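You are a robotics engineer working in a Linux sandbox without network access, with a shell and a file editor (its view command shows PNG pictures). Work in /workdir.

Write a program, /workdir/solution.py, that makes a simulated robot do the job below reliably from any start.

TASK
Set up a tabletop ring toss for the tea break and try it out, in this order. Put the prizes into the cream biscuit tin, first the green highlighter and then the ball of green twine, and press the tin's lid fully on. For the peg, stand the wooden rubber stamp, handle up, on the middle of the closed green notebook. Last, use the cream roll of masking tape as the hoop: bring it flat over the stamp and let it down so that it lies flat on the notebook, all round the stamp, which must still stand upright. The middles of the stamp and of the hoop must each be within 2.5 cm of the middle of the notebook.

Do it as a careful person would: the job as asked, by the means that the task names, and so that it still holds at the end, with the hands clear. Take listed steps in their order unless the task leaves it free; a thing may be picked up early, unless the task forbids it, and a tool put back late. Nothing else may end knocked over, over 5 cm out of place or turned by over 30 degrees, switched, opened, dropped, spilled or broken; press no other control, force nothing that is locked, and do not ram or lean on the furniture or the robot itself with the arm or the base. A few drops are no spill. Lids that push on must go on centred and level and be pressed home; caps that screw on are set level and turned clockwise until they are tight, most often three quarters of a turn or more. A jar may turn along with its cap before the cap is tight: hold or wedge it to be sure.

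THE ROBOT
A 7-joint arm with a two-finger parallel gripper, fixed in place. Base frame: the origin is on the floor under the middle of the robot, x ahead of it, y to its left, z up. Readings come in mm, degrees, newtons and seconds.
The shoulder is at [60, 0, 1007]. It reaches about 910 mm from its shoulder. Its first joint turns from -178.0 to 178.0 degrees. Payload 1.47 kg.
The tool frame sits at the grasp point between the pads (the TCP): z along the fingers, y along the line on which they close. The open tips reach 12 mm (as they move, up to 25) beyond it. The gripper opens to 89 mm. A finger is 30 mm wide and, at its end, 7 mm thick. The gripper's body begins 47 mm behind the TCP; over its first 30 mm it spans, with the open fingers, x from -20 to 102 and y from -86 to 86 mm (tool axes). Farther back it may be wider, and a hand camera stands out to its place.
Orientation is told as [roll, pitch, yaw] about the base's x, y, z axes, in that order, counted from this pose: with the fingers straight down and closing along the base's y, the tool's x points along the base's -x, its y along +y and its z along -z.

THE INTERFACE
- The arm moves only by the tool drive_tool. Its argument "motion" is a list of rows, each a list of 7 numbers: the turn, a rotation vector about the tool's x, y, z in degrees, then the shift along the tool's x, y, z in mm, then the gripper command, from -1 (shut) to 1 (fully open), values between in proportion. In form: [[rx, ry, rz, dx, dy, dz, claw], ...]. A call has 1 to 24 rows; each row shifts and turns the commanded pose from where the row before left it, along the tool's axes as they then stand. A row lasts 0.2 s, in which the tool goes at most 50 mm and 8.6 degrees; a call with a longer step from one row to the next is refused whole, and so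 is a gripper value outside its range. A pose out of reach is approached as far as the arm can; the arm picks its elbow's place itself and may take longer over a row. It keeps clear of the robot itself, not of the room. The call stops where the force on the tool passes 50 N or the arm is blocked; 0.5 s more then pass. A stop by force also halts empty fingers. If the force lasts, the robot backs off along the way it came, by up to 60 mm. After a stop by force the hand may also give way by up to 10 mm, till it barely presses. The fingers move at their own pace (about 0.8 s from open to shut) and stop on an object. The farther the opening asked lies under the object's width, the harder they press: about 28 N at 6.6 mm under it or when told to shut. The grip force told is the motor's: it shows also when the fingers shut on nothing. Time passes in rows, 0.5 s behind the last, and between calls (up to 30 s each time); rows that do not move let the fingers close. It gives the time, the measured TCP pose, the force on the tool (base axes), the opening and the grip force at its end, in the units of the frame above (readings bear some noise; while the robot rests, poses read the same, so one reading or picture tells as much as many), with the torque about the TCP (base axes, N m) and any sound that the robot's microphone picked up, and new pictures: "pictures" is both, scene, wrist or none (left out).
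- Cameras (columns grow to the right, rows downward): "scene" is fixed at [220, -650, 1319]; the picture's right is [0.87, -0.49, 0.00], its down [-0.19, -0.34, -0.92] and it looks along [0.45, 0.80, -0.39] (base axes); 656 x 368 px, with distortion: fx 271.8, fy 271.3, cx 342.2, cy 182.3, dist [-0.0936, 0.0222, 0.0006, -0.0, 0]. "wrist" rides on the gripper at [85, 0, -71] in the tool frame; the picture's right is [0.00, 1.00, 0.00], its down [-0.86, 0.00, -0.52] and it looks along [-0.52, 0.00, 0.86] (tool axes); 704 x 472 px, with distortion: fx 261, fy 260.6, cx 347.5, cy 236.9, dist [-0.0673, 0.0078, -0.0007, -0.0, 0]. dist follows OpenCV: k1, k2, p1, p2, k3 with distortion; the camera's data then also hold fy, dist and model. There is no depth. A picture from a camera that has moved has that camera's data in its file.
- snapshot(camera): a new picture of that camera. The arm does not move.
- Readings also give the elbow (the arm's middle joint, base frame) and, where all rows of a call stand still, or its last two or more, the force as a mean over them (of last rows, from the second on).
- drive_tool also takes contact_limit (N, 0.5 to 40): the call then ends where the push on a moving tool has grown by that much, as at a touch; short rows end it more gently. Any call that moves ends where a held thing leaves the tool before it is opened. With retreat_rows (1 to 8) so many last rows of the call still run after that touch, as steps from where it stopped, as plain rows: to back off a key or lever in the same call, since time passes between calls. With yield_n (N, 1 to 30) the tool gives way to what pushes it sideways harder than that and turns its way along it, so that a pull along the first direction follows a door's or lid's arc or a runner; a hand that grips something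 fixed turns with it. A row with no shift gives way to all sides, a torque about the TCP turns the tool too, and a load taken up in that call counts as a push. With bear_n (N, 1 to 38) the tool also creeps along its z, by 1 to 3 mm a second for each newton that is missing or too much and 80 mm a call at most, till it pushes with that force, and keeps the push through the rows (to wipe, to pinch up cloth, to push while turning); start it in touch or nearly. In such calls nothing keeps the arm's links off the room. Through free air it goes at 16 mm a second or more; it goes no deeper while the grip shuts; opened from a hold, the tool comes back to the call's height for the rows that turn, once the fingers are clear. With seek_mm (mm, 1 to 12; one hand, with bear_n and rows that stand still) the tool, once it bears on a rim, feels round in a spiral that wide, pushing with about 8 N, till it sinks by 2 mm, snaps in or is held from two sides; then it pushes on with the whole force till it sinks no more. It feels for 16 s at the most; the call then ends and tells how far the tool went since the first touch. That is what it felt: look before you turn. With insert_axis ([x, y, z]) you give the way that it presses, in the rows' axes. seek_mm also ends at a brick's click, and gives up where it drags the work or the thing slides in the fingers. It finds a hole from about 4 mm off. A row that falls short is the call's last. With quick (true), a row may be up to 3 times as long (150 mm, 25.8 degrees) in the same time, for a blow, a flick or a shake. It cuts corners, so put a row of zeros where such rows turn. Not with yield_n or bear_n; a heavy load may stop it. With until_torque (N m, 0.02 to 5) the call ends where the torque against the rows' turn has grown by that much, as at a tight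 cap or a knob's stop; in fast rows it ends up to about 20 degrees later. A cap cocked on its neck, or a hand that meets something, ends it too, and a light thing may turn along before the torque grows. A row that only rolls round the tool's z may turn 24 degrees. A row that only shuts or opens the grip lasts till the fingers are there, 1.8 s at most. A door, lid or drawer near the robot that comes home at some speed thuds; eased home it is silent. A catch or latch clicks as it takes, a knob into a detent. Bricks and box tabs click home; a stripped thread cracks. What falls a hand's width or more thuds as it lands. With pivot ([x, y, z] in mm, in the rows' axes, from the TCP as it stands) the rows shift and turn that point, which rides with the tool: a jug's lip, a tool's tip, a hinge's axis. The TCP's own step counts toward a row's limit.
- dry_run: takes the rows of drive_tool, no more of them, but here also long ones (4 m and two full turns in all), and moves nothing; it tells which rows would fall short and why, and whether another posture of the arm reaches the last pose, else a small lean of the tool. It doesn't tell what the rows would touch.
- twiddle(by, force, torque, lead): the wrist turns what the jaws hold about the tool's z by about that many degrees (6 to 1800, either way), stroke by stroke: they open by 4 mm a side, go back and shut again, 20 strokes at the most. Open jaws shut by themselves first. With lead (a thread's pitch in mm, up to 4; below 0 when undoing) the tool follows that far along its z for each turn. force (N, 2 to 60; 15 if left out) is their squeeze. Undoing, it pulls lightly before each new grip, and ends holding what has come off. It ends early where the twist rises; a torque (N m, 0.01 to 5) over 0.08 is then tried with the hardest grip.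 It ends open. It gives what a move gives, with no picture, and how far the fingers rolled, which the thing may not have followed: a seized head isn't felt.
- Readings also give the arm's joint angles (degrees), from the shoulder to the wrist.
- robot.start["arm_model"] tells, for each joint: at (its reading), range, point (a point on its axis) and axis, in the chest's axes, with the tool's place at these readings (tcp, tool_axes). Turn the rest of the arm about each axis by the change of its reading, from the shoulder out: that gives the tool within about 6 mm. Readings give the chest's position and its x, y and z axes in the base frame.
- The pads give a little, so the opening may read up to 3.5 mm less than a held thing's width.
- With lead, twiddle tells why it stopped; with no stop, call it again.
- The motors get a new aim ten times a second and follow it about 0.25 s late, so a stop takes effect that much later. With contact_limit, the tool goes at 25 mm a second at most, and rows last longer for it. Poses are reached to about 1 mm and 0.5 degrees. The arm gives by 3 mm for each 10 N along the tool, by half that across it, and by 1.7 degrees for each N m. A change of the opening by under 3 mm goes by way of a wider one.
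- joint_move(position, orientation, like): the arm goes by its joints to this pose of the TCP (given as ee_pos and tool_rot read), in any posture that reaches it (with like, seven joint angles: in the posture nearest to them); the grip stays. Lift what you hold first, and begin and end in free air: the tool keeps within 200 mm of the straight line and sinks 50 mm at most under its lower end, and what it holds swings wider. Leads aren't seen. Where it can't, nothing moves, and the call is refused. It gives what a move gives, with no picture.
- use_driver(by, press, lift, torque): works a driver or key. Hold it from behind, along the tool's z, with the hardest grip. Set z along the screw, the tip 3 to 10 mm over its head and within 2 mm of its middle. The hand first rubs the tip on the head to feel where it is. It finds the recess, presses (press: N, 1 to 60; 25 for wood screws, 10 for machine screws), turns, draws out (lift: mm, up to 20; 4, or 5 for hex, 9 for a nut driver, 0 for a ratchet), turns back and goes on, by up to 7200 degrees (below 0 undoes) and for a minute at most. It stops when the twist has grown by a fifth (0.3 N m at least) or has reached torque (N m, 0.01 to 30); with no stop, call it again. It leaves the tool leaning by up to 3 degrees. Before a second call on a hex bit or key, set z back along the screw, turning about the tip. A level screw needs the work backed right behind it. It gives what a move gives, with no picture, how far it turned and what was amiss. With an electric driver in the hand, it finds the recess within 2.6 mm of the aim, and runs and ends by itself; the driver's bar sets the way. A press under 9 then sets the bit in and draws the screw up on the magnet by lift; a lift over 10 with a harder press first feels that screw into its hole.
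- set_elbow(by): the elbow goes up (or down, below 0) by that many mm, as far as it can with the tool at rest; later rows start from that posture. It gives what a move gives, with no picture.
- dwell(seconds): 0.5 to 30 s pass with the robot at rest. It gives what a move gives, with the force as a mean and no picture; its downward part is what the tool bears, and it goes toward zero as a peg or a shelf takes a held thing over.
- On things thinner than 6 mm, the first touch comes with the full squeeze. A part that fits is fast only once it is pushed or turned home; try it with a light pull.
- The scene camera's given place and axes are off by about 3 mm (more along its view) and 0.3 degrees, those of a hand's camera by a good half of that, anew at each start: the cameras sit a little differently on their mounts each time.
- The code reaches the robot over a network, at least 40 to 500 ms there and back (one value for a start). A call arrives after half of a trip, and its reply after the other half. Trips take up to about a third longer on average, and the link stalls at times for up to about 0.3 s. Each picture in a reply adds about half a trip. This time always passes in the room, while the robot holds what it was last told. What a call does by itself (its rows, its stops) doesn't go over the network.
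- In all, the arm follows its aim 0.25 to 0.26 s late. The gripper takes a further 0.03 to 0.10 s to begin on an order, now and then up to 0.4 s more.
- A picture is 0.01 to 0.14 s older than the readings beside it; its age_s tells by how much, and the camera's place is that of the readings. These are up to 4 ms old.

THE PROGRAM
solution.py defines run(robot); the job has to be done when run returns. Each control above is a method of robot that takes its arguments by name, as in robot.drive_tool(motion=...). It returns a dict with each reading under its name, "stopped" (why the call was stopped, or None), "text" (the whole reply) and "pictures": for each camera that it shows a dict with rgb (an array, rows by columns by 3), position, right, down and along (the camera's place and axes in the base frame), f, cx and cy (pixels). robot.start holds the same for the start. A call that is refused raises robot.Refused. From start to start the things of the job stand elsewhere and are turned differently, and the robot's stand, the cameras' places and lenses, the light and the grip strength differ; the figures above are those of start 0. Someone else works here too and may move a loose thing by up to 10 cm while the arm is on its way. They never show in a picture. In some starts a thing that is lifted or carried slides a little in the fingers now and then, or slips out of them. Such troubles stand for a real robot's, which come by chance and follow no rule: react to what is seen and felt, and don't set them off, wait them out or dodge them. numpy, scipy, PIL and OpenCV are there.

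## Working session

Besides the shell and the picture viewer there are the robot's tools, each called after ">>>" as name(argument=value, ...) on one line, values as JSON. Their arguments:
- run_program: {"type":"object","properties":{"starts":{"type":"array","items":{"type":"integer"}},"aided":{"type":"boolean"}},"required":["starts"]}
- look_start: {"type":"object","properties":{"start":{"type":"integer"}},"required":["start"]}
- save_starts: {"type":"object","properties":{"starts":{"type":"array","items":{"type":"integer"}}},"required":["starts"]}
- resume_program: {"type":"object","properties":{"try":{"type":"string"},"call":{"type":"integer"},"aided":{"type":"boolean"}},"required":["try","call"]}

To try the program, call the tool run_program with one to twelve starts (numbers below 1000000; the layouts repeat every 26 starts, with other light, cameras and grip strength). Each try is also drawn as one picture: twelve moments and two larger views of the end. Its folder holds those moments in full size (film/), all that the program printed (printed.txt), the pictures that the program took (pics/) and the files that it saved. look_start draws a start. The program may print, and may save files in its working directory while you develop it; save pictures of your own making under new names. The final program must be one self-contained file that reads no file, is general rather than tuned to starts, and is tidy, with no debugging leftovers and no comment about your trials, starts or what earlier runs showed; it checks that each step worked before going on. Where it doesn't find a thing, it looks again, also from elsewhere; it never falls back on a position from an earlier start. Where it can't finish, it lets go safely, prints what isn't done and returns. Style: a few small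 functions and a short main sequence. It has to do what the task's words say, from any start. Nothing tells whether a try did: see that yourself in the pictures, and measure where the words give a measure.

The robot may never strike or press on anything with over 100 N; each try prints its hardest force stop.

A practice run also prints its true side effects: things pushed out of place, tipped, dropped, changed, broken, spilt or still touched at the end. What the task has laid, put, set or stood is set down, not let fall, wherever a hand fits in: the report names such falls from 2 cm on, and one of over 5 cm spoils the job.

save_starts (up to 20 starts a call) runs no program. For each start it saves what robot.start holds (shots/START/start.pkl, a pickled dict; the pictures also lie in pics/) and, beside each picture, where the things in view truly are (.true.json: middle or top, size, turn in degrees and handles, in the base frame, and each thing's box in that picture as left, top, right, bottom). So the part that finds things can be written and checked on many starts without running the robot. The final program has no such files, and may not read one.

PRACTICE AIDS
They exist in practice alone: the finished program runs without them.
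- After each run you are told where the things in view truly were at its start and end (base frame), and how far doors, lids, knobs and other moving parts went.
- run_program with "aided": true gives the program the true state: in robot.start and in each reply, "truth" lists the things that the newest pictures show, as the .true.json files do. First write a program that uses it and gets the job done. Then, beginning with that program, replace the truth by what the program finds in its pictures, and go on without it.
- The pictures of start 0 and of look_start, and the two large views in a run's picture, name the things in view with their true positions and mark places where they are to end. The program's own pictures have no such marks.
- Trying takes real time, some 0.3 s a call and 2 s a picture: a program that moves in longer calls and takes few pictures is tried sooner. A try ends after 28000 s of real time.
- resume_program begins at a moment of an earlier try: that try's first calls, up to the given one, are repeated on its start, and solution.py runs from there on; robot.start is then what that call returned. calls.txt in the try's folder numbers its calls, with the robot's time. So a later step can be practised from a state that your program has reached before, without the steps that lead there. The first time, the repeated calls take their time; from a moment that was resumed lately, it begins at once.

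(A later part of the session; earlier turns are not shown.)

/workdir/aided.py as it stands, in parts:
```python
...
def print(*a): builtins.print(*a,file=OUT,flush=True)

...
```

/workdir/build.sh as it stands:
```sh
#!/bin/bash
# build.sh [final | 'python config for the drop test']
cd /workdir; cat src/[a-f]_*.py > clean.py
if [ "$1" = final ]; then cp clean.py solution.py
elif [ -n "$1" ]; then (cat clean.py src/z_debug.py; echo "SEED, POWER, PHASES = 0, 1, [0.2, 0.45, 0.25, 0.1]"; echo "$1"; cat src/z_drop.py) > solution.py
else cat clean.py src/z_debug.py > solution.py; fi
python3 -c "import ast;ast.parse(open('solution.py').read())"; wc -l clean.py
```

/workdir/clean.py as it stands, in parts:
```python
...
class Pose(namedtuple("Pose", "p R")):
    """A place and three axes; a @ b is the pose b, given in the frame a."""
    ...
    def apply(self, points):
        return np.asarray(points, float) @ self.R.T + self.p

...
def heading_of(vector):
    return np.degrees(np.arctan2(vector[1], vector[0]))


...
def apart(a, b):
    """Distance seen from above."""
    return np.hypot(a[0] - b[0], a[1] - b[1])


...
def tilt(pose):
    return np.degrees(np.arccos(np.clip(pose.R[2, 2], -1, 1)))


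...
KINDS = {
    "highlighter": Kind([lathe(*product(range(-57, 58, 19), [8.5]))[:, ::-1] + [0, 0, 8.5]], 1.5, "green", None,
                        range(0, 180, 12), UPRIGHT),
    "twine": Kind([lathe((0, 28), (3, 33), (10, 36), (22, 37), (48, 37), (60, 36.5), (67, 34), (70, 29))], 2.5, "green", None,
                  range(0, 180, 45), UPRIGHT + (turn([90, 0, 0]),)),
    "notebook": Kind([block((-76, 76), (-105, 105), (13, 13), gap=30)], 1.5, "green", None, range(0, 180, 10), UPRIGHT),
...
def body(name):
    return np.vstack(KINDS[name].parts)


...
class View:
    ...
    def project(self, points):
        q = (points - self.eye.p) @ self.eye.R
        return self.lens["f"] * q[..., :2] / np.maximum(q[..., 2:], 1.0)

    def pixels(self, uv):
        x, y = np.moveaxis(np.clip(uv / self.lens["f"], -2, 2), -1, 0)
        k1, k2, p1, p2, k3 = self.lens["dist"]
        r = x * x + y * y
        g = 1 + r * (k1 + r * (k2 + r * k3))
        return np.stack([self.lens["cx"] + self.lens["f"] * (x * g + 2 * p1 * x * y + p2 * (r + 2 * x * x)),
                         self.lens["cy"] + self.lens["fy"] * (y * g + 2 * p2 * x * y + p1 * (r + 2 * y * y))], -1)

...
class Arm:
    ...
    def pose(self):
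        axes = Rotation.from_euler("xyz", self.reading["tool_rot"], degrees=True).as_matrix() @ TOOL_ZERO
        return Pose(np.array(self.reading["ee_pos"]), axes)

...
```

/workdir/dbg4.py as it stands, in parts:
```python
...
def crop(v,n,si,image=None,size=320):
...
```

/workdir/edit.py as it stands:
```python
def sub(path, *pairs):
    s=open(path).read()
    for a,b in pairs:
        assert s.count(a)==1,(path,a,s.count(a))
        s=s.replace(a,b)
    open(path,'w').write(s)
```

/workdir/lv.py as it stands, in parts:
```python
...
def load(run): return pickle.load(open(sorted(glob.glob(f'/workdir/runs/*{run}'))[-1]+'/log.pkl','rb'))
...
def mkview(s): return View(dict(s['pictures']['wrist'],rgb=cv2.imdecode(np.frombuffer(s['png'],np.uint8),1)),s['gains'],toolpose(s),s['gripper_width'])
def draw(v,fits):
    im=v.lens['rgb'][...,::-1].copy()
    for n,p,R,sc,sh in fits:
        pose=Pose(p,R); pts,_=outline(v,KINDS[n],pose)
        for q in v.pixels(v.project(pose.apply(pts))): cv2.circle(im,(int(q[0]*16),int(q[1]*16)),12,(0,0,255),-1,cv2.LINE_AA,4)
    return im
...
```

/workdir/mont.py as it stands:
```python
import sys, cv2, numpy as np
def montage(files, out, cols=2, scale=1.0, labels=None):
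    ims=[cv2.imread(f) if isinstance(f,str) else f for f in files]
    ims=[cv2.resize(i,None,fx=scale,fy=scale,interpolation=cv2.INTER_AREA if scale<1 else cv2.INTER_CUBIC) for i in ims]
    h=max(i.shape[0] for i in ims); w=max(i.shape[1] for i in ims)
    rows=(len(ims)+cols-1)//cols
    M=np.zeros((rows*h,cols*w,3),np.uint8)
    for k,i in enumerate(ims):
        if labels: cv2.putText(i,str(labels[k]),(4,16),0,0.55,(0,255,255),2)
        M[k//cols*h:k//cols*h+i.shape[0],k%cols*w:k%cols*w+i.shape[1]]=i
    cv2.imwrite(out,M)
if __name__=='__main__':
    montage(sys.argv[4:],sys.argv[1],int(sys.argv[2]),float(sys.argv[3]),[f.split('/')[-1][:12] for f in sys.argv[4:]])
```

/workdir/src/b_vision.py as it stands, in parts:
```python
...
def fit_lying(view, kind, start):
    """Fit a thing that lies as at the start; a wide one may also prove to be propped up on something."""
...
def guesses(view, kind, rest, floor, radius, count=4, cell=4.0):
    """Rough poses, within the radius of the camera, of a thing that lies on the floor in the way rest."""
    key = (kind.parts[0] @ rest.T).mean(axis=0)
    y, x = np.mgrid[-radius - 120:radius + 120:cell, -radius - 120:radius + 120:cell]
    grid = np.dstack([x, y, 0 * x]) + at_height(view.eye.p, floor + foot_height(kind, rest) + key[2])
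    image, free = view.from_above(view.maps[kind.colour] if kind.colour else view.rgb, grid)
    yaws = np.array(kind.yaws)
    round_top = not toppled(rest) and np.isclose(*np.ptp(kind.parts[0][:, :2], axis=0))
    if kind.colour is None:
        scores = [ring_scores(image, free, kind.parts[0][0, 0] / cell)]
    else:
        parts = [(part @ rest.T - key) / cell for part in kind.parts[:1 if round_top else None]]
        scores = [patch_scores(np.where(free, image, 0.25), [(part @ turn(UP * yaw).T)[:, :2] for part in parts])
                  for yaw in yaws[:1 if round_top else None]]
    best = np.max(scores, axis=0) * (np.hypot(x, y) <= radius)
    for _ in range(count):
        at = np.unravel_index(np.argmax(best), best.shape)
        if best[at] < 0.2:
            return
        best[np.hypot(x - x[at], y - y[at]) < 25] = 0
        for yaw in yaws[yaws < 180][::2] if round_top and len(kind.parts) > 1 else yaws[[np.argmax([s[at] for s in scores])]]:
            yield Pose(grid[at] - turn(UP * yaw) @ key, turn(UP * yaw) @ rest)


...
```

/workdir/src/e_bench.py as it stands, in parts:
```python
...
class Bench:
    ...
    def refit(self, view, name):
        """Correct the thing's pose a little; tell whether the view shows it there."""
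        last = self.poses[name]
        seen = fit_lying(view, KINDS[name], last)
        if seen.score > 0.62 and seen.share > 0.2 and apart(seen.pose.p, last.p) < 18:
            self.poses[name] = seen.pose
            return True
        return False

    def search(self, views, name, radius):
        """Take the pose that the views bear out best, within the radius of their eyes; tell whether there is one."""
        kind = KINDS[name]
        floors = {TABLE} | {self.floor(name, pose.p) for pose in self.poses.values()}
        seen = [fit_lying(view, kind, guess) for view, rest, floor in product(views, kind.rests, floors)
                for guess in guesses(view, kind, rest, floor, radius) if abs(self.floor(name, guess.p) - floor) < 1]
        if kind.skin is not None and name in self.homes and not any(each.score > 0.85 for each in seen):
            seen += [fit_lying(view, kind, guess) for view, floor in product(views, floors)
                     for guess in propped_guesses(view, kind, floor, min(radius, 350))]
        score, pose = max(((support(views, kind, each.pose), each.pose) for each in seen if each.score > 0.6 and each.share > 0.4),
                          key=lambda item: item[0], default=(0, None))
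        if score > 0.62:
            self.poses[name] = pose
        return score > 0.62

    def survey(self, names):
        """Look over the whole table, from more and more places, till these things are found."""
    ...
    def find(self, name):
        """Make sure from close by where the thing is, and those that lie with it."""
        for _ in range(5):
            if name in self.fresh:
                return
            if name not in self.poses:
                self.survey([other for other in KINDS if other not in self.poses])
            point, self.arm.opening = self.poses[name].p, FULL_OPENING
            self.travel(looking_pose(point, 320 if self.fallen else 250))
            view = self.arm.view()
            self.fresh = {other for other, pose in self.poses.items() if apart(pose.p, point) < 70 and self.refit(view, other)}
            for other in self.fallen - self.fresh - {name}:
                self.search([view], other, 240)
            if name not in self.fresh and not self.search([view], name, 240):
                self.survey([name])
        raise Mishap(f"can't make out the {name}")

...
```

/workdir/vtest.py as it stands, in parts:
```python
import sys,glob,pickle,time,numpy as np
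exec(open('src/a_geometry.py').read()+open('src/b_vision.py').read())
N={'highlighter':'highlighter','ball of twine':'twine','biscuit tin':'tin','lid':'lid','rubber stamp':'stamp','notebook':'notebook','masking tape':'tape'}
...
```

>>> run_program(starts=[7,22,11,18,0,24], aided=true)

```text
start 7: the program ran to its end; ended at 434 s after 269 calls; force stops 0; side effects: twine ball was dropped, not set down; ball of twine was let fall 10 cm into its place; picture: runs/024_start7/film.png
truly, at the start (base frame, mm): highlighter middle [235.0, 392.0, 758.0], turned 34.0 degrees; biscuit tin middle [428.0, 463.0, 792.0], turned -38.0 degrees; ball of twine middle [314.0, 289.0, 785.0], turned -159.0 degrees; rubber stamp middle [594.0, 519.0, 789.0], turned -45.0 degrees; notebook middle [491.0, 200.0, 756.0], turned 118.0 degrees; masking tape middle [741.0, -92.0, 762.0], turned -44.0 degrees; desk fan vanes middle [730.0, 533.0, 1015.0], turned to -0.0 degrees (shut 0.0, open 180.0)
truly, at the end (base frame, mm): highlighter middle [435.0, 436.0, 762.0], turned 0.0 degrees; biscuit tin middle [427.0, 463.0, 792.0], turned -38.0 degrees; ball of twine middle [318.0, 379.0, 786.0], turned -116.0 degrees; rubber stamp middle [594.0, 519.0, 789.0], turned -45.0 degrees; notebook middle [491.0, 200.0, 756.0], turned 118.0 degrees; masking tape middle [741.0, -92.0, 762.0], turned -44.0 degrees
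truly, parts that move: desk fan vanes turns from 0 (shut) to 180 (open) degrees: -0 at the start, -0 to -0 on the way, -0 at the end; top green box blank left dust flap turns from 90 (shut) to 0 (open) degrees: 0 at the start, 0 to 0 on the way, 0 at the end; top green box blank tuck flap turns from 90 (shut) to 0 (open) degrees: -0.1 at the start, -0.1 to -0.1 on the way, -0.1 at the end; green box blank tuck flap turns from 90 (shut) to 0 (open) degrees: -0.1 at the start, -0.1 to -0.1 on the way, -0.1 at the end; desk fan speed dial turns from 0 (shut) to 120 (open) degrees: 0 at the start, 0 to 0 on the way, 0 at the end; green box blank tuck flap turns from 90 (shut) to 0 (open) degrees: 0 at the start, 0 to 0 on the way, 0 at the end; green box blank tuck flap turns from 90 (shut) to 0 (open) degrees: 0 at the start, 0 to 0 on the way, 0 at the end; green box blank tuck flap turns from 90 (shut) to 0 (open) degrees: -0 at the start, -0 to -0 on the way, -0 at the end
DROP twine rise 0 of 2
Mishap: dropped for the test
DROP twine travel 4 of 10
Mishap: dropped for the test
Mishap: the twine is no longer where it was
Mishap: the twine is no longer where it was
Mishap: the twine is no longer where it was
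Mishap: the twine is no longer where it was
Mishap: the twine is no longer where it was
Mishap: the twine is no longer where it was
Mishap: the twine is no longer where it was
Mishap: the twine is no longer where it was
Mishap: the twine is no longer where it was
Mishap: the twine is no longer where it was
Mishap: the twine is no longer where it was
Mishap: the twine is no longer where it was
Mishap: the twine is no longer where it was
Mishap: the twine is no longer where it was
Mishap: the way down to the twine isn't free
Mishap: the twine is no longer where it was
Mishap: the twine is no longer where it was
Mishap: the twine is no longer where it was
Not done: put the twine into the tin; press the lid on; stand the stamp on the notebook; lay the tape round the stamp

start 22: the program ran to its end; ended at 380 s after 237 calls; force stops 0; side effects: twine ball was dropped, not set down; ball of twine was let fall 10 cm into its place; picture: runs/024_start22/film.png
truly, at the start (base frame, mm): highlighter middle [350.0, 418.0, 758.0], turned 175.0 degrees; biscuit tin middle [565.0, 316.0, 792.0], turned -95.0 degrees; ball of twine middle [389.0, 267.0, 785.0], turned -164.0 degrees; rubber stamp middle [729.0, -79.0, 789.0], turned -90.0 degrees; notebook middle [434.0, 57.0, 756.0], turned 96.0 degrees; masking tape middle [342.0, -158.0, 762.0], turned -22.0 degrees; order card middle [550.0, -100.0, 750.0], turned -88.0 degrees; ink pad middle [549.0, -255.0, 757.0], turned -90.0 degrees; ink pad lid middle [621.0, -255.0, 752.0], turned to 180.0 degrees (shut 0.0, open 180.0); round sticker middle [696.0, -147.0, 751.0], turned -90.0 degrees; round sticker middle [696.0, -185.0, 751.0], turned -90.0 degrees; round sticker middle [696.0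, -223.0, 751.0], turned -90.0 degrees; backing card of the stickers middle [715.0, -185.0, 750.0], turned -90.0 degrees; marker pen middle [580.0, -370.0, 759.0], turned -2.0 degrees; round sticker middle [734.0, -147.0, 751.0], turned -90.0 degrees; round sticker middle [734.0, -185.0, 751.0], turned -90.0 degrees
truly, at the end (base frame, mm): biscuit tin middle [568.0, 315.0, 792.0], turned -94.0 degrees; rubber stamp middle [433.0, 61.0, 802.0], turned -45.0 degrees; notebook middle [434.0, 57.0, 756.0], turned 96.0 degrees; masking tape middle [433.0, 62.0, 775.0], turned 22.0 degrees; order card middle [550.0, -100.0, 750.0], turned -88.0 degrees; lid middle [568.0, 315.0, 838.0], turned -14.0 degrees; ink pad middle [549.0, -255.0, 757.0], turned -90.0 degrees; desk fan speed dial middle [765.0, 160.0, 797.0], turned to 0.0 degrees (shut 0.0, open 120.0); ink pad lid middle [621.0, -255.0, 752.0], turned to 180.0 degrees (shut 0.0, open 180.0); desk fan vanes middle [793.0, 160.0, 1015.0], turned to -0.0 degrees (shut 0.0, open 180.0); round sticker middle [734.0, -147.0, 751.0], turned -90.0 degrees; backing card of the stickers middle [715.0, -185.0, 750.0], turned -90.0 degrees
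truly, parts that move: ink pad lid turns from 0 (shut) to 180 (open) degrees: 180 at the start, 180 to 180 on the way, 180 at the end; desk fan vanes turns from 0 (shut) to 180 (open) degrees: -0 at the start, -0 to -0 on the way, -0 at the end; desk fan speed dial turns from 0 (shut) to 120 (open) degrees: 0 at the start, 0 to 0 on the way, 0 at the end; top green box blank left dust flap turns from 90 (shut) to 0 (open) degrees: 0 at the start, 0 to 0 on the way, 0 at the end; top green box blank left back hook flap turns from 90 (shut) to 0 (open) degrees: -0 at the start, -0 to -0 on the way, -0 at the end; top green box blank tuck flap turns from 90 (shut) to 0 (open) degrees: -0.1 at the start, -0.1 to -0.1 on the way, -0.1 at the end; green box blank left back hook flap turns from 90 (shut) to 0 (open) degrees: -0 at the start, -0 to -0 on the way, -0 at the end; green box blank left back hook flap turns from 90 (shut) to 0 (open) degrees: -0 at the start, -0 to -0 on the way, -0 at the end
DROP twine come_down 15 of 16
Mishap: the twine doesn't come to rest at the right height
DROP twine travel 7 of 8
Mishap: dropped for the test
DROP stamp travel 3 of 10
Mishap: dropped for the test
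DROP stamp travel 0 of 7
Mishap: dropped for the test
The ring toss is set up and tried out.

start 11: the program ran to its end; ended at 411 s after 246 calls; force stops 0; side effects: none; picture: runs/024_start11/film.png
truly, at the start (base frame, mm): highlighter middle [472.0, 34.0, 758.0], turned -93.0 degrees; biscuit tin middle [726.0, 59.0, 792.0], turned -163.0 degrees; ball of twine middle [532.0, 151.0, 785.0], turned 176.0 degrees; rubber stamp middle [879.0, -79.0, 789.0], turned -90.0 degrees; notebook middle [571.0, -238.0, 756.0], turned 13.0 degrees; masking tape middle [496.0, -543.0, 762.0], turned 31.0 degrees; lid middle [600.0, 310.0, 767.0], turned -90.0 degrees
truly, at the end (base frame, mm): biscuit tin middle [756.0, 105.0, 792.0], turned -159.0 degrees; rubber stamp middle [572.0, -237.0, 802.0], turned -75.0 degrees; notebook middle [571.0, -238.0, 756.0], turned 13.0 degrees; masking tape middle [574.0, -238.0, 775.0], turned 9.0 degrees; order card middle [750.0, -350.0, 750.0], turned -88.0 degrees; lid middle [756.0, 105.0, 838.0], turned 12.0 degrees; ink pad middle [749.0, -505.0, 757.0], turned -90.0 degrees
truly, parts that move: top green box blank left dust flap turns from 90 (shut) to 0 (open) degrees: 0 at the start, 0 to 0 on the way, 0 at the end; desk fan speed dial turns from 0 (shut) to 120 (open) degrees: 0 at the start, 0 to 0 on the way, 0 at the end; top green box blank tuck flap turns from 90 (shut) to 0 (open) degrees: -0.1 at the start, -0.1 to -0.1 on the way, -0.1 at the end; green box blank tuck flap turns from 90 (shut) to 0 (open) degrees: 0 at the start, 0 to 0 on the way, 0 at the end; green box blank tuck flap turns from 90 (shut) to 0 (open) degrees: -0 at the start, -0 to -0 on the way, -0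 at the end; desk fan vanes turns from 0 (shut) to 180 (open) degrees: -0 at the start, -0 to -0 on the way, -0 at the end; top green box blank left back hook flap turns from 90 (shut) to 0 (open) degrees: -0 at the start, -0 to -0 on the way, -0 at the end; green box blank left back hook flap turns from 90 (shut) to 0 (open) degrees: -0 at the start, -0 to -0 on the way, -0 at the end
DROP twine travel 3 of 9
Mishap: dropped for the test
DROP twine travel 0 of 10
Mishap: dropped for the test
DROP stamp travel 6 of 10
Mishap: dropped for the test
DROP stamp travel 2 of 5
Mishap: dropped for the test
The ring toss is set up and tried out.

start 18: the program ran to its end; ended at 318 s after 199 calls; force stops 0; side effects: none; picture: runs/024_start18/film.png
truly, at the start (base frame, mm): highlighter middle [410.0, 439.0, 758.0], turned -4.0 degrees; biscuit tin middle [619.0, 362.0, 792.0], turned 24.0 degrees; ball of twine middle [354.0, 355.0, 785.0], turned 110.0 degrees; rubber stamp middle [738.0, -16.0, 789.0], turned -90.0 degrees; notebook middle [388.0, 155.0, 756.0], turned 4.0 degrees; masking tape middle [429.0, -209.0, 762.0], turned 147.0 degrees; order card middle [600.0, -50.0, 750.0], turned -88.0 degrees; ink pad middle [599.0, -205.0, 757.0], turned -90.0 degrees
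truly, at the end (base frame, mm): biscuit tin middle [620.0, 362.0, 792.0], turned 24.0 degrees; rubber stamp middle [390.0, 154.0, 802.0], turned -16.0 degrees; notebook middle [388.0, 155.0, 756.0], turned 4.0 degrees; masking tape middle [390.0, 155.0, 775.0], turned 177.0 degrees; order card middle [600.0, -50.0, 750.0], turned -88.0 degrees; lid middle [620.0, 362.0, 838.0], turned 124.0 degrees; ink pad middle [599.0, -205.0, 757.0], turned -90.0 degrees
truly, parts that move: desk fan vanes turns from 0 (shut) to 180 (open) degrees: -0 at the start, -0 to -0 on the way, -0 at the end; desk fan speed dial turns from 0 (shut) to 120 (open) degrees: 0 at the start, 0 to 0 on the way, 0 at the end; top green box blank left dust flap turns from 90 (shut) to 0 (open) degrees: 0 at the start, 0 to 0 on the way, 0 at the end; top green box blank left back hook flap turns from 90 (shut) to 0 (open) degrees: -0 at the start, -0 to -0 on the way, -0 at the end; top green box blank tuck flap turns from 90 (shut) to 0 (open) degrees: -0.1 at the start, -0.1 to -0.1 on the way, -0.1 at the end; green box blank left back hook flap turns from 90 (shut) to 0 (open) degrees: -0 at the start, -0 to -0 on the way, -0 at the end; green box blank left back hook flap turns from 90 (shut) to 0 (open) degrees: -0 at the start, -0 to -0 on the way, -0 at the end; green box blank tuck flap turns from 90 (shut) to 0 (open) degrees: 0 at the start, -0.1 to 0 on the way, -0.1 at the end
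DROP twine travel 1 of 10
Mishap: dropped for the test
DROP twine rise 0 of 2
Mishap: dropped for the test
DROP stamp travel 9 of 11
Mishap: dropped for the test
DROP stamp travel 0 of 5
Mishap: dropped for the test
The ring toss is set up and tried out.

start 0: the program ran to its end; ended at 229 s after 146 calls; force stops 0; side effects: twine ball on the floor; picture: runs/024_start0/film.png
truly, at the start (base frame, mm): highlighter middle [238.0, 385.0, 758.0], turned -172.0 degrees; biscuit tin middle [435.0, 517.0, 792.0], turned -123.0 degrees; ball of twine middle [361.0, 335.0, 785.0], turned -15.0 degrees; rubber stamp middle [720.0, 354.0, 789.0], turned -45.0 degrees; notebook middle [539.0, 303.0, 756.0], turned -48.0 degrees; masking tape middle [579.0, 59.0, 762.0], turned 112.0 degrees
truly, at the end (base frame, mm): highlighter middle [448.0, 545.0, 762.0], turned -59.0 degrees; biscuit tin middle [435.0, 517.0, 792.0], turned -123.0 degrees; ball of twine middle [-578.0, 952.0, 37.0], turned 152.0 degrees; rubber stamp middle [720.0, 354.0, 789.0], turned -45.0 degrees; notebook middle [539.0, 303.0, 756.0], turned -48.0 degrees; masking tape middle [579.0, 59.0, 762.0], turned 112.0 degrees
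truly, parts that move: top green box blank left dust flap turns from 90 (shut) to 0 (open) degrees: 0 at the start, 0 to 0 on the way, 0 at the end; desk fan speed dial turns from 0 (shut) to 120 (open) degrees: 0 at the start, 0 to 0 on the way, 0 at the end; top green box blank tuck flap turns from 90 (shut) to 0 (open) degrees: -0.1 at the start, -0.1 to -0.1 on the way, -0.1 at the end; green box blank tuck flap turns from 90 (shut) to 0 (open) degrees: 0 at the start, 0 to 0 on the way, 0 at the end; green box blank tuck flap turns from 90 (shut) to 0 (open) degrees: -0 at the start, -0 to -0 on the way, -0 at the end; desk fan vanes turns from 0 (shut) to 180 (open) degrees: -0 at the start, -0 to -0 on the way, -0 at the end; top green box blank left back hook flap turns from 90 (shut) to 0 (open) degrees: -0 at the start, -0 to -0 on the way, -0 at the end; green box blank tuck flap turns from 90 (shut) to 0 (open) degrees: 0 at the start, 0 to 0 on the way, 0 at the end
DROP twine travel 6 of 9
Mishap: dropped for the test
Mishap: can't find the twine
Mishap: can't find the twine
Mishap: can't find the twine
Not done: put the twine into the tin; press the lid on; stand the stamp on the notebook; lay the tape round the stamp

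start 24: the program ran to its end; ended at 444 s after 231 calls; force stops 0; side effects: twine ball was dropped, not set down; ball of twine was let fall 10 cm into its place; picture: runs/024_start24/film.png
truly, at the start (base frame, mm): highlighter middle [242.0, 402.0, 758.0], turned 49.0 degrees; biscuit tin middle [437.0, 503.0, 792.0], turned -44.0 degrees; ball of twine middle [303.0, 294.0, 785.0], turned -155.0 degrees; rubber stamp middle [619.0, 415.0, 789.0], turned -45.0 degrees; notebook middle [486.0, 227.0, 756.0], turned 112.0 degrees; masking tape middle [637.0, 65.0, 762.0], turned 91.0 degrees
truly, at the end (base frame, mm): biscuit tin middle [438.0, 502.0, 792.0], turned -44.0 degrees; rubber stamp middle [482.0, 232.0, 802.0], turned 44.0 degrees; notebook middle [486.0, 227.0, 756.0], turned 112.0 degrees; masking tape middle [482.0, 232.0, 775.0], turned 127.0 degrees; lid middle [438.0, 502.0, 838.0], turned -1.0 degrees; order card middle [778.0, 212.0, 750.0], turned -43.0 degrees
truly, parts that move: top green box blank left dust flap turns from 90 (shut) to 0 (open) degrees: 0 at the start, 0 to 0 on the way, 0 at the end; top green box blank tuck flap turns from 90 (shut) to 0 (open) degrees: -0.1 at the start, -0.1 to -0.1 on the way, -0.1 at the end; green box blank tuck flap turns from 90 (shut) to 0 (open) degrees: 0 at the start, 0 to 0 on the way, 0 at the end; green box blank tuck flap turns from 90 (shut) to 0 (open) degrees: -0 at the start, -0 to -0 on the way, -0 at the end; desk fan speed dial turns from 0 (shut) to 120 (open) degrees: 0 at the start, 0 to 0 on the way, 0 at the end; green box blank tuck flap turns from 90 (shut) to 0 (open) degrees: 0 at the start, 0 to 0 on the way, 0 at the end; top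 green box blank lid turns from 90 (shut) to 0 (open) degrees: 0 at the start, 0 to 0 on the way, 0 at the end; top green box blank left back hook flap turns from 90 (shut) to 0 (open) degrees: -0 at the start, -0 to -0 on the way, -0 at the end
DROP twine travel 7 of 10
Mishap: dropped for the test
DROP twine travel 0 of 12
Mishap: dropped for the test
DROP stamp travel 1 of 7
Mishap: dropped for the test
DROP stamp rise 0 of 2
Mishap: dropped for the test
The ring toss is set up and tried out.
```

```bash
cd /workdir && grep -E "VIEW|refit twine|DROP|MISHAP|TRUE|best_grasp|search twine" runs/024_start7/out.txt | sed -n '/DROP twine travel/,$p' | cut -c1-120 | head -24; echo; grep -E "DROP|TRUE" runs/024_start0/out.txt | head -4; echo; grep -nE "refit tin|search tin|DROP|MISHAP" runs/024_start11/out.txt | cut -c1-100 | head -24; echo; grep -A14 "DROP twine come" runs/024_start22/out.txt | cut -c1-150
```

```text
DROP twine travel 4 of 10 [371.9, 400.1, 906.7]
MISHAP dropped for the test
  VIEW 20 stow_highlighter>move>seen_in_place>find>_tview
      TRUE ball of twine [319.0, 381.0, 787.0] yaw -115.0 tilt 86
    search twine False  cpu 0.2
  VIEW 21 stow_twine>move>seen_in_place>find>_tview
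      TRUE ball of twine [319.0, 381.0, 787.0] yaw -115.0 tilt 86
      refit twine score 0.16 share 1.00 at [388.8 399.9 754. ] moved [17.   0.4  0. ] turned 4.5 tilt 0.0
    search twine True [293.6 359.4 787. ] tilt 90 cpu 0.3
  VIEW 22 stow_twine>move>seen_in_place>find>_tview
      TRUE ball of twine [319.0, 381.0, 787.0] yaw -115.0 tilt 86
      refit twine score 0.81 share 1.00 at [295.5 354.  787. ] moved [ 1.9 -5.4  0. ] turned 4.7 tilt 90.0
    best_grasp twine cost 13.6 choice 8 cpu 0.5
  VIEW 23 stow_twine>move>pick>aim_at>_tview
      refit twine score 0.62 share 1.00 at [307.  353.7 787. ] moved [11.5 -0.3  0. ] turned 8.9 tilt 90.0
MISHAP the twine is no longer where it was
  VIEW 24 stow_highlighter>move>seen_in_place>find>_tview
  VIEW 25 stow_twine>move>seen_in_place>find>_tview
      refit twine score 0.76 share 1.00 at [294.7 354.1 787. ] moved [-0.8  0.1  0. ] turned 0.6 tilt 90.0
    best_grasp twine cost 24.6 choice 6 cpu 0.8
  VIEW 26 stow_twine>move>pick>aim_at>_tview
      refit twine score 0.52 share 1.00 at [307.8 354.4 787. ] moved [13.1  0.4  0. ] turned 8.2 tilt 90.0
MISHAP the twine is no longer where it was
  VIEW 27 stow_highlighter>move>seen_in_place>find>_tview

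DROP twine travel 6 of 9 [398.4, 479.3, 916.4]
      TRUE ball of twine [-578.0, 952.0, 37.0] yaw 152.0 tilt 94
      TRUE ball of twine [-578.0, 952.0, 37.0] yaw 152.0 tilt 94
      TRUE ball of twine [-578.0, 952.0, 37.0] yaw 152.0 tilt 94

13:    search tin True [725.8  57.8 750. ] tilt 0 cpu 0.6
19:      refit tin score 0.33 share 1.00 at [725.2  56.3 750. ] moved [-0.6 -1.4  0. ] turned 1.8 ti
20:    search tin True [755.7 103.7 750. ] tilt 0 cpu 0.1
24:      refit tin score 0.94 share 1.00 at [755.1 103.4 750. ] moved [-0.6 -0.3  0. ] turned 3.9 ti
46:      refit tin score 0.95 share 0.82 at [755.7 103.1 750. ] moved [ 0.6 -0.3  0. ] turned 3.5 ti
52:      refit tin score 0.93 share 0.70 at [755.9 102.  750. ] moved [ 0.2 -1.   0. ] turned 1.2 ti
61:      refit tin score 0.93 share 1.00 at [755.  103.3 750. ] moved [-0.9  1.2  0. ] turned 1.4 ti
79:DROP twine travel 3 of 9 [641.5, 124.1, 908.1]
80:MISHAP dropped for the test
87:      refit tin score 0.90 share 1.00 at [755.1 102.9 750. ] moved [ 0.1 -0.3  0. ] turned 5.2 ti
109:DROP twine travel 0 of 10 [704.0, -6.3, 916.3]
110:MISHAP dropped for the test
116:      refit tin score 0.90 share 1.00 at [755.8 103.1 750. ] moved [0.6 0.2 0. ] turned 3.6 tilt
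141:      refit tin score 0.82 share 0.65 at [755.2 103.5 750. ] moved [-0.6  0.4  0. ] turned 3.8 t
146:      refit tin score 0.98 share 0.54 at [755.1 103.7 750. ] moved [-0.1  0.2  0. ] turned 1.6 t
156:      refit tin score 0.94 share 1.00 at [755.1 103.5 750. ] moved [-0.  -0.1  0. ] turned 5.4 t
162:      refit tin score 0.94 share 0.89 at [755.  103.5 750. ] moved [-0.1 -0.1  0. ] turned 0.0 t
168:      refit tin score 0.96 share 0.91 at [755.3 103.4 750. ] moved [ 0.3 -0.1  0. ] turned 1.3 t
224:DROP stamp travel 6 of 10 [634.4, -207.0, 860.1]
225:MISHAP dropped for the test
251:DROP stamp travel 2 of 5 [596.2, -224.2, 862.3]
252:MISHAP dropped for the test

DROP twine come_down 15 of 16 [583.9, 349.8, 828.6]
  VIEW 16 move>place>bring>check_load>_tview
      held twine score 0.87 share 0.78 at [581.9 349.2 753. ] moved [  0.3  -0.8 -31.3] turned 0.0 tilt 0.1
      refit tin score 0.99 share 0.52 at [564.7 318.5 750. ] moved [ 0.5 -0.5  0. ] turned 0.2 tilt 0.0
  t99.6 touch_down>come_down>_dropdrive n24 p[583.8, 349.7, 829.0] F[-0.7, 0.4, -0.1] w70.1 f27.6 q[-23, 52, 62, 107, -63, 33, 15] e1166 STOP 
    touch_down twine 30.3 cpu 0.0
  t100.9 travel>go>_dropdrive n3 p[582.0, 348.4, 908.4] F[0.8, -0.2, -0.3] w70.1 f27.4 q[-28, 46, 71, 107, -53, 40, 10] e1196  
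  VIEW 17 move>place>bring>check_load>_tview
      held twine score 0.96 share 0.77 at [580.2 348.8 833.7] moved [  0.3   0.8 -30. ] turned 0.0 tilt 0.1
      refit tin score 0.86 share 0.64 at [564.3 318.5 750. ] moved [-0.4  0.   0. ] turned 1.8 tilt 0.0
  t105.3 bring>come_down>_dropdrive n16 p[583.4, 347.7, 828.9] F[0.0, -0.5, -1.6] w70.1 f27.6 q[-24, 52, 62, 107, -62, 33, 14] e1163  
  VIEW 18 move>place>bring>check_load>_tview
      held twine score 0.89 share 0.77 at [580.7 347.1 753.2] moved [ -0.5  -0.9 -31. ] turned 0.0 tilt 0.4
      refit tin score 0.99 share 0.52 at [564.6 318.4 750. ] moved [ 0.3 -0.1  0. ] turned 1.8 tilt 0.0
  t107.2 touch_down>come_down>_dropdrive n24 p[584.7, 348.1, 828.9] F[0.3, -0.7, 0.8] w70.1 f27.4 q[-23, 52, 62, 107, -62, 33, 14] e1165 STOP 
```

```bash
cd /workdir && cat > /tmp/crop.py <<'E'
"""crop.py run name idx... : zoomed crops with the colour map"""
import sys; sys.path.insert(0,'/workdir')
exec(open('/workdir/lv.py').read().split("if __name__")[0])
L=load(sys.argv[1]); ims=[]
for i in map(int,sys.argv[3:]):
    s=L[i][1]; v=mkview(s); f=[f for f in s['fits'] if f[0]==sys.argv[2]][-1]; P=Pose(f[1],f[2]); k=KINDS[f[0]]
    px=v.pixels(v.project(P.apply(body(f[0])))); c=px.mean(0); h=np.ptp(px,axis=0).max()*0.8
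    M=np.float32([[150/h,0,150-c[0]*150/h],[0,150/h,150-c[1]*150/h]]); crop=lambda im: cv2.warpAffine(im,M,(300,300))
    ims.append(np.vstack([crop(cv2.convertScaleAbs(draw(v,[f]),alpha=1.5)),crop(cv2.cvtColor(np.uint8(v.maps[k.colour or 'cream']*255),cv2.COLOR_GRAY2BGR))]))
    print(i,'centre',P.apply([0,0,35]).round(1),'axis',heading_of(P.R[:,2]).round(),'score',round(f[3],2))
cv2.imwrite('/workdir/v/a.png',np.hstack(ims))
E
python3 /tmp/crop.py 024_start7 twine 22 23 25 26 29
```

```text
22 centre [315.1 383.  787. ] axis 56.0 score 0.81
23 centre [321.9 385.4 787. ] axis 65.0 score 0.62
25 centre [314.  383.3 787. ] axis 57.0 score 0.76
26 centre [322.8 386.1 787. ] axis 65.0 score 0.52
29 centre [322.3 385.6 787. ] axis 65.0 score 0.63
```

View /workdir/v/a.png

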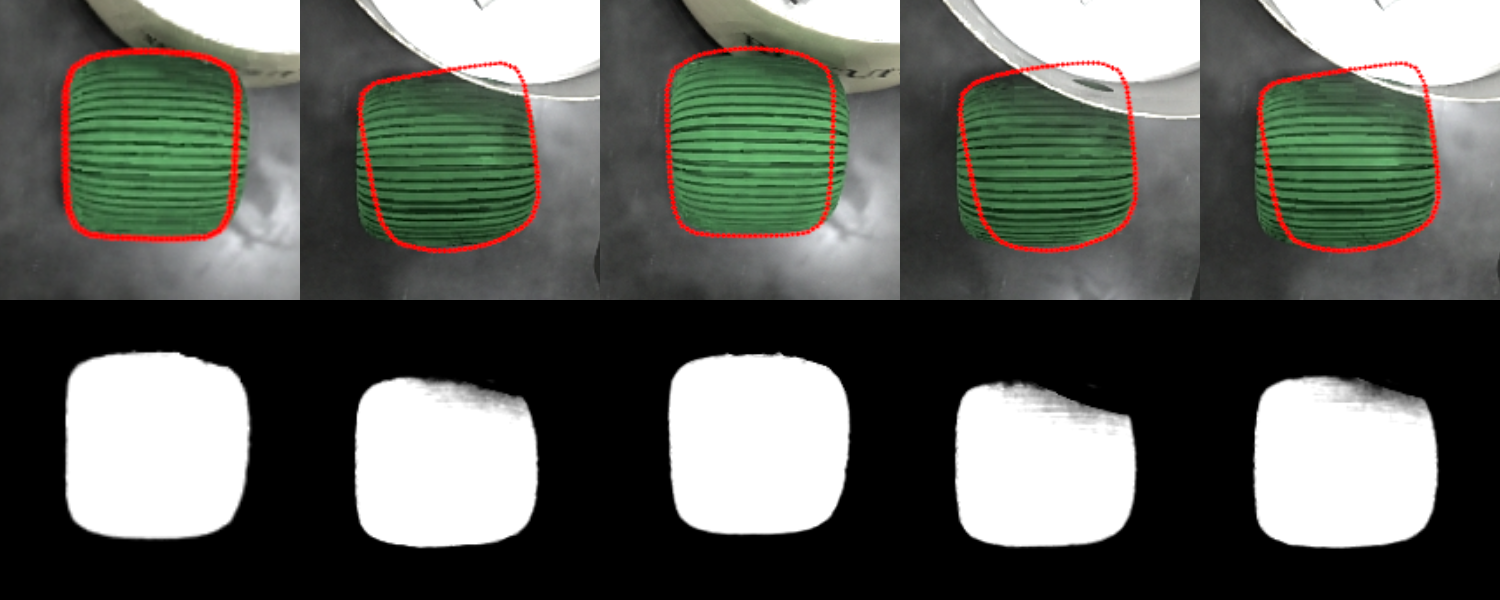

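```bash
cd /workdir && python3 - <<'E'
from edit import sub
sub('src/b_vision.py',
('''        for yaw in yaws[yaws < 180][::2] if round_top and len(kind.parts) > 1 else yaws[[np.argmax([s[at] for s in scores])]]:
''','''        likeliest = yaws[np.argsort([score[at] for score in scores])[-2:]]
        for yaw in yaws[yaws < 180][::2] if round_top and len(kind.parts) > 1 else likeliest:
'''))
E
./build.sh; cat > /tmp/t6.py <<'E'
import sys; sys.path.insert(0,'/workdir')
exec(open('/workdir/lv.py').read().split("if __name__")[0])
L=load('024_start7'); k=KINDS['twine']; ims=[]
v=mkview(L[22][1]); c=sorted([fit_lying(v,k,g) for rest in k.rests for g in guesses(v,k,rest,750,240)],key=lambda s:-s.score)
for s in c[:4]: print(round(s.score,2),s.pose.apply([0,0,35]).round(1),heading_of(s.pose.R[:,2]).round(),tilt(s.pose).round())
P=c[0].pose
for i in (22,23,26,29):
    v=mkview(L[i][1]); s=fit_lying(v,k,P); print(i,round(s.score,2),s.pose.apply([0,0,35]).round(1),heading_of(s.pose.R[:,2]).round())
    px=v.pixels(v.project(s.pose.apply(body('twine')))); cc=px.mean(0); h=np.ptp(px,axis=0).max()*0.8
    ims.append(cv2.warpAffine(cv2.convertScaleAbs(draw(v,[('twine',s.pose.p,s.pose.R,0,0)]),alpha=1.5),np.float32([[150/h,0,150-cc[0]*150/h],[0,150/h,150-cc[1]*150/h]]),(300,300)))
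cv2.imwrite('/workdir/v/a.png',np.hstack(ims))
E
python3 /tmp/t6.py; grep -h "      refit " runs/01[89]_*/out.txt runs/02[034]_*/out.txt | awk '{b=int($4*10); n[$2" "b]++; k[$2]=1} END{for(x in k){printf "%-12s",x; for(b=0;b<=10;b++) printf "%5d", n[x" "b]; print ""}}'
```

```text
1020 clean.py
1.0 [317. 383. 787.] -34.0 90.0
1.0 [316.9 383.  787. ] -34.0 90.0
0.81 [315.1 383.  787. ] 56.0 90.0
0.81 [315.1 383.  787. ] 56.0 90.0
22 1.0 [317.  382.9 787. ] -34.0
23 0.9 [317.4 383.5 787. ] -33.0
26 0.83 [317.4 383.6 787. ] -32.0
29 0.91 [317.3 383.8 787. ] -33.0
tape            3    8    1    0    2   12    2   10   32   62  119
notebook        0    0    0    0    0    0    0    2   13  135    6
tin             0    0    1    2    4    7    0   11   75  105    0
lid             1    4    1    0    1    1    0    0    4   39  101
highlighter    11    1    1    3    0    1    3    5    2  170    2
twine           9    1    0    1    5    9    7   18   11   35  113
stamp           4    1    2    3    0    0    2    0    7   59  163
```

View /workdir/v/a.png

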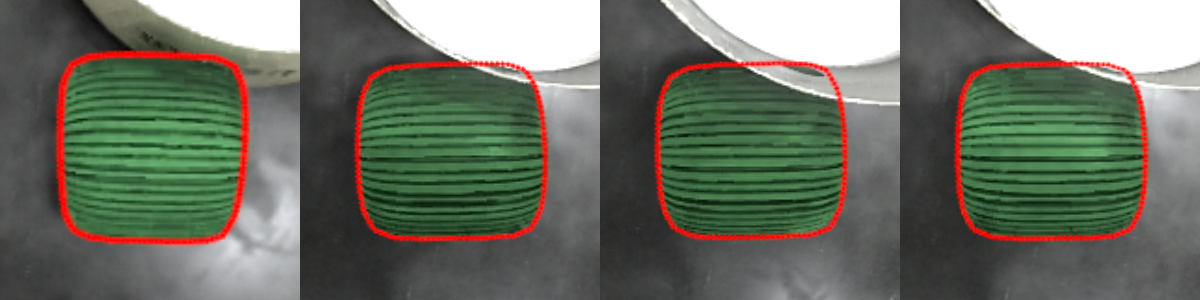

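```bash
cd /workdir && python3 - <<'E'
from edit import sub
sub('src/e_bench.py',
('''        """Correct the thing's pose a little; tell whether the view shows it there."""''',
 '''        """Correct the thing's pose a little; give the fit's score, or 0 if the view doesn't show it there."""'''),
('''            self.poses[name] = seen.pose
            return True
        return False
''','''            self.poses[name] = seen.pose
            return seen.score
        return 0
'''),
('''        if kind.skin is not None and name in self.homes and''','''        if name in self.poses:
            seen += [fit_lying(view, kind, self.poses[name]) for view in views]
        if kind.skin is not None and name in self.homes and'''),
('''            self.fresh = {other for other, pose in self.poses.items() if apart(pose.p, point) < 70 and self.refit(view, other)}
''','''            scores = {other: self.refit(view, other) for other, pose in self.poses.items() if apart(pose.p, point) < 70}
            self.fresh = set(filter(scores.get, scores))
'''),
('''            if name not in self.fresh and not self.search([view], name, 240):
                self.survey([name])
''','''            if scores[name] < 0.85 and not self.search([view], name, 120 if scores[name] else 240) and not scores[name]:
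                self.survey([name])
'''))
E
./build.sh
```

```text
1023 clean.py
```

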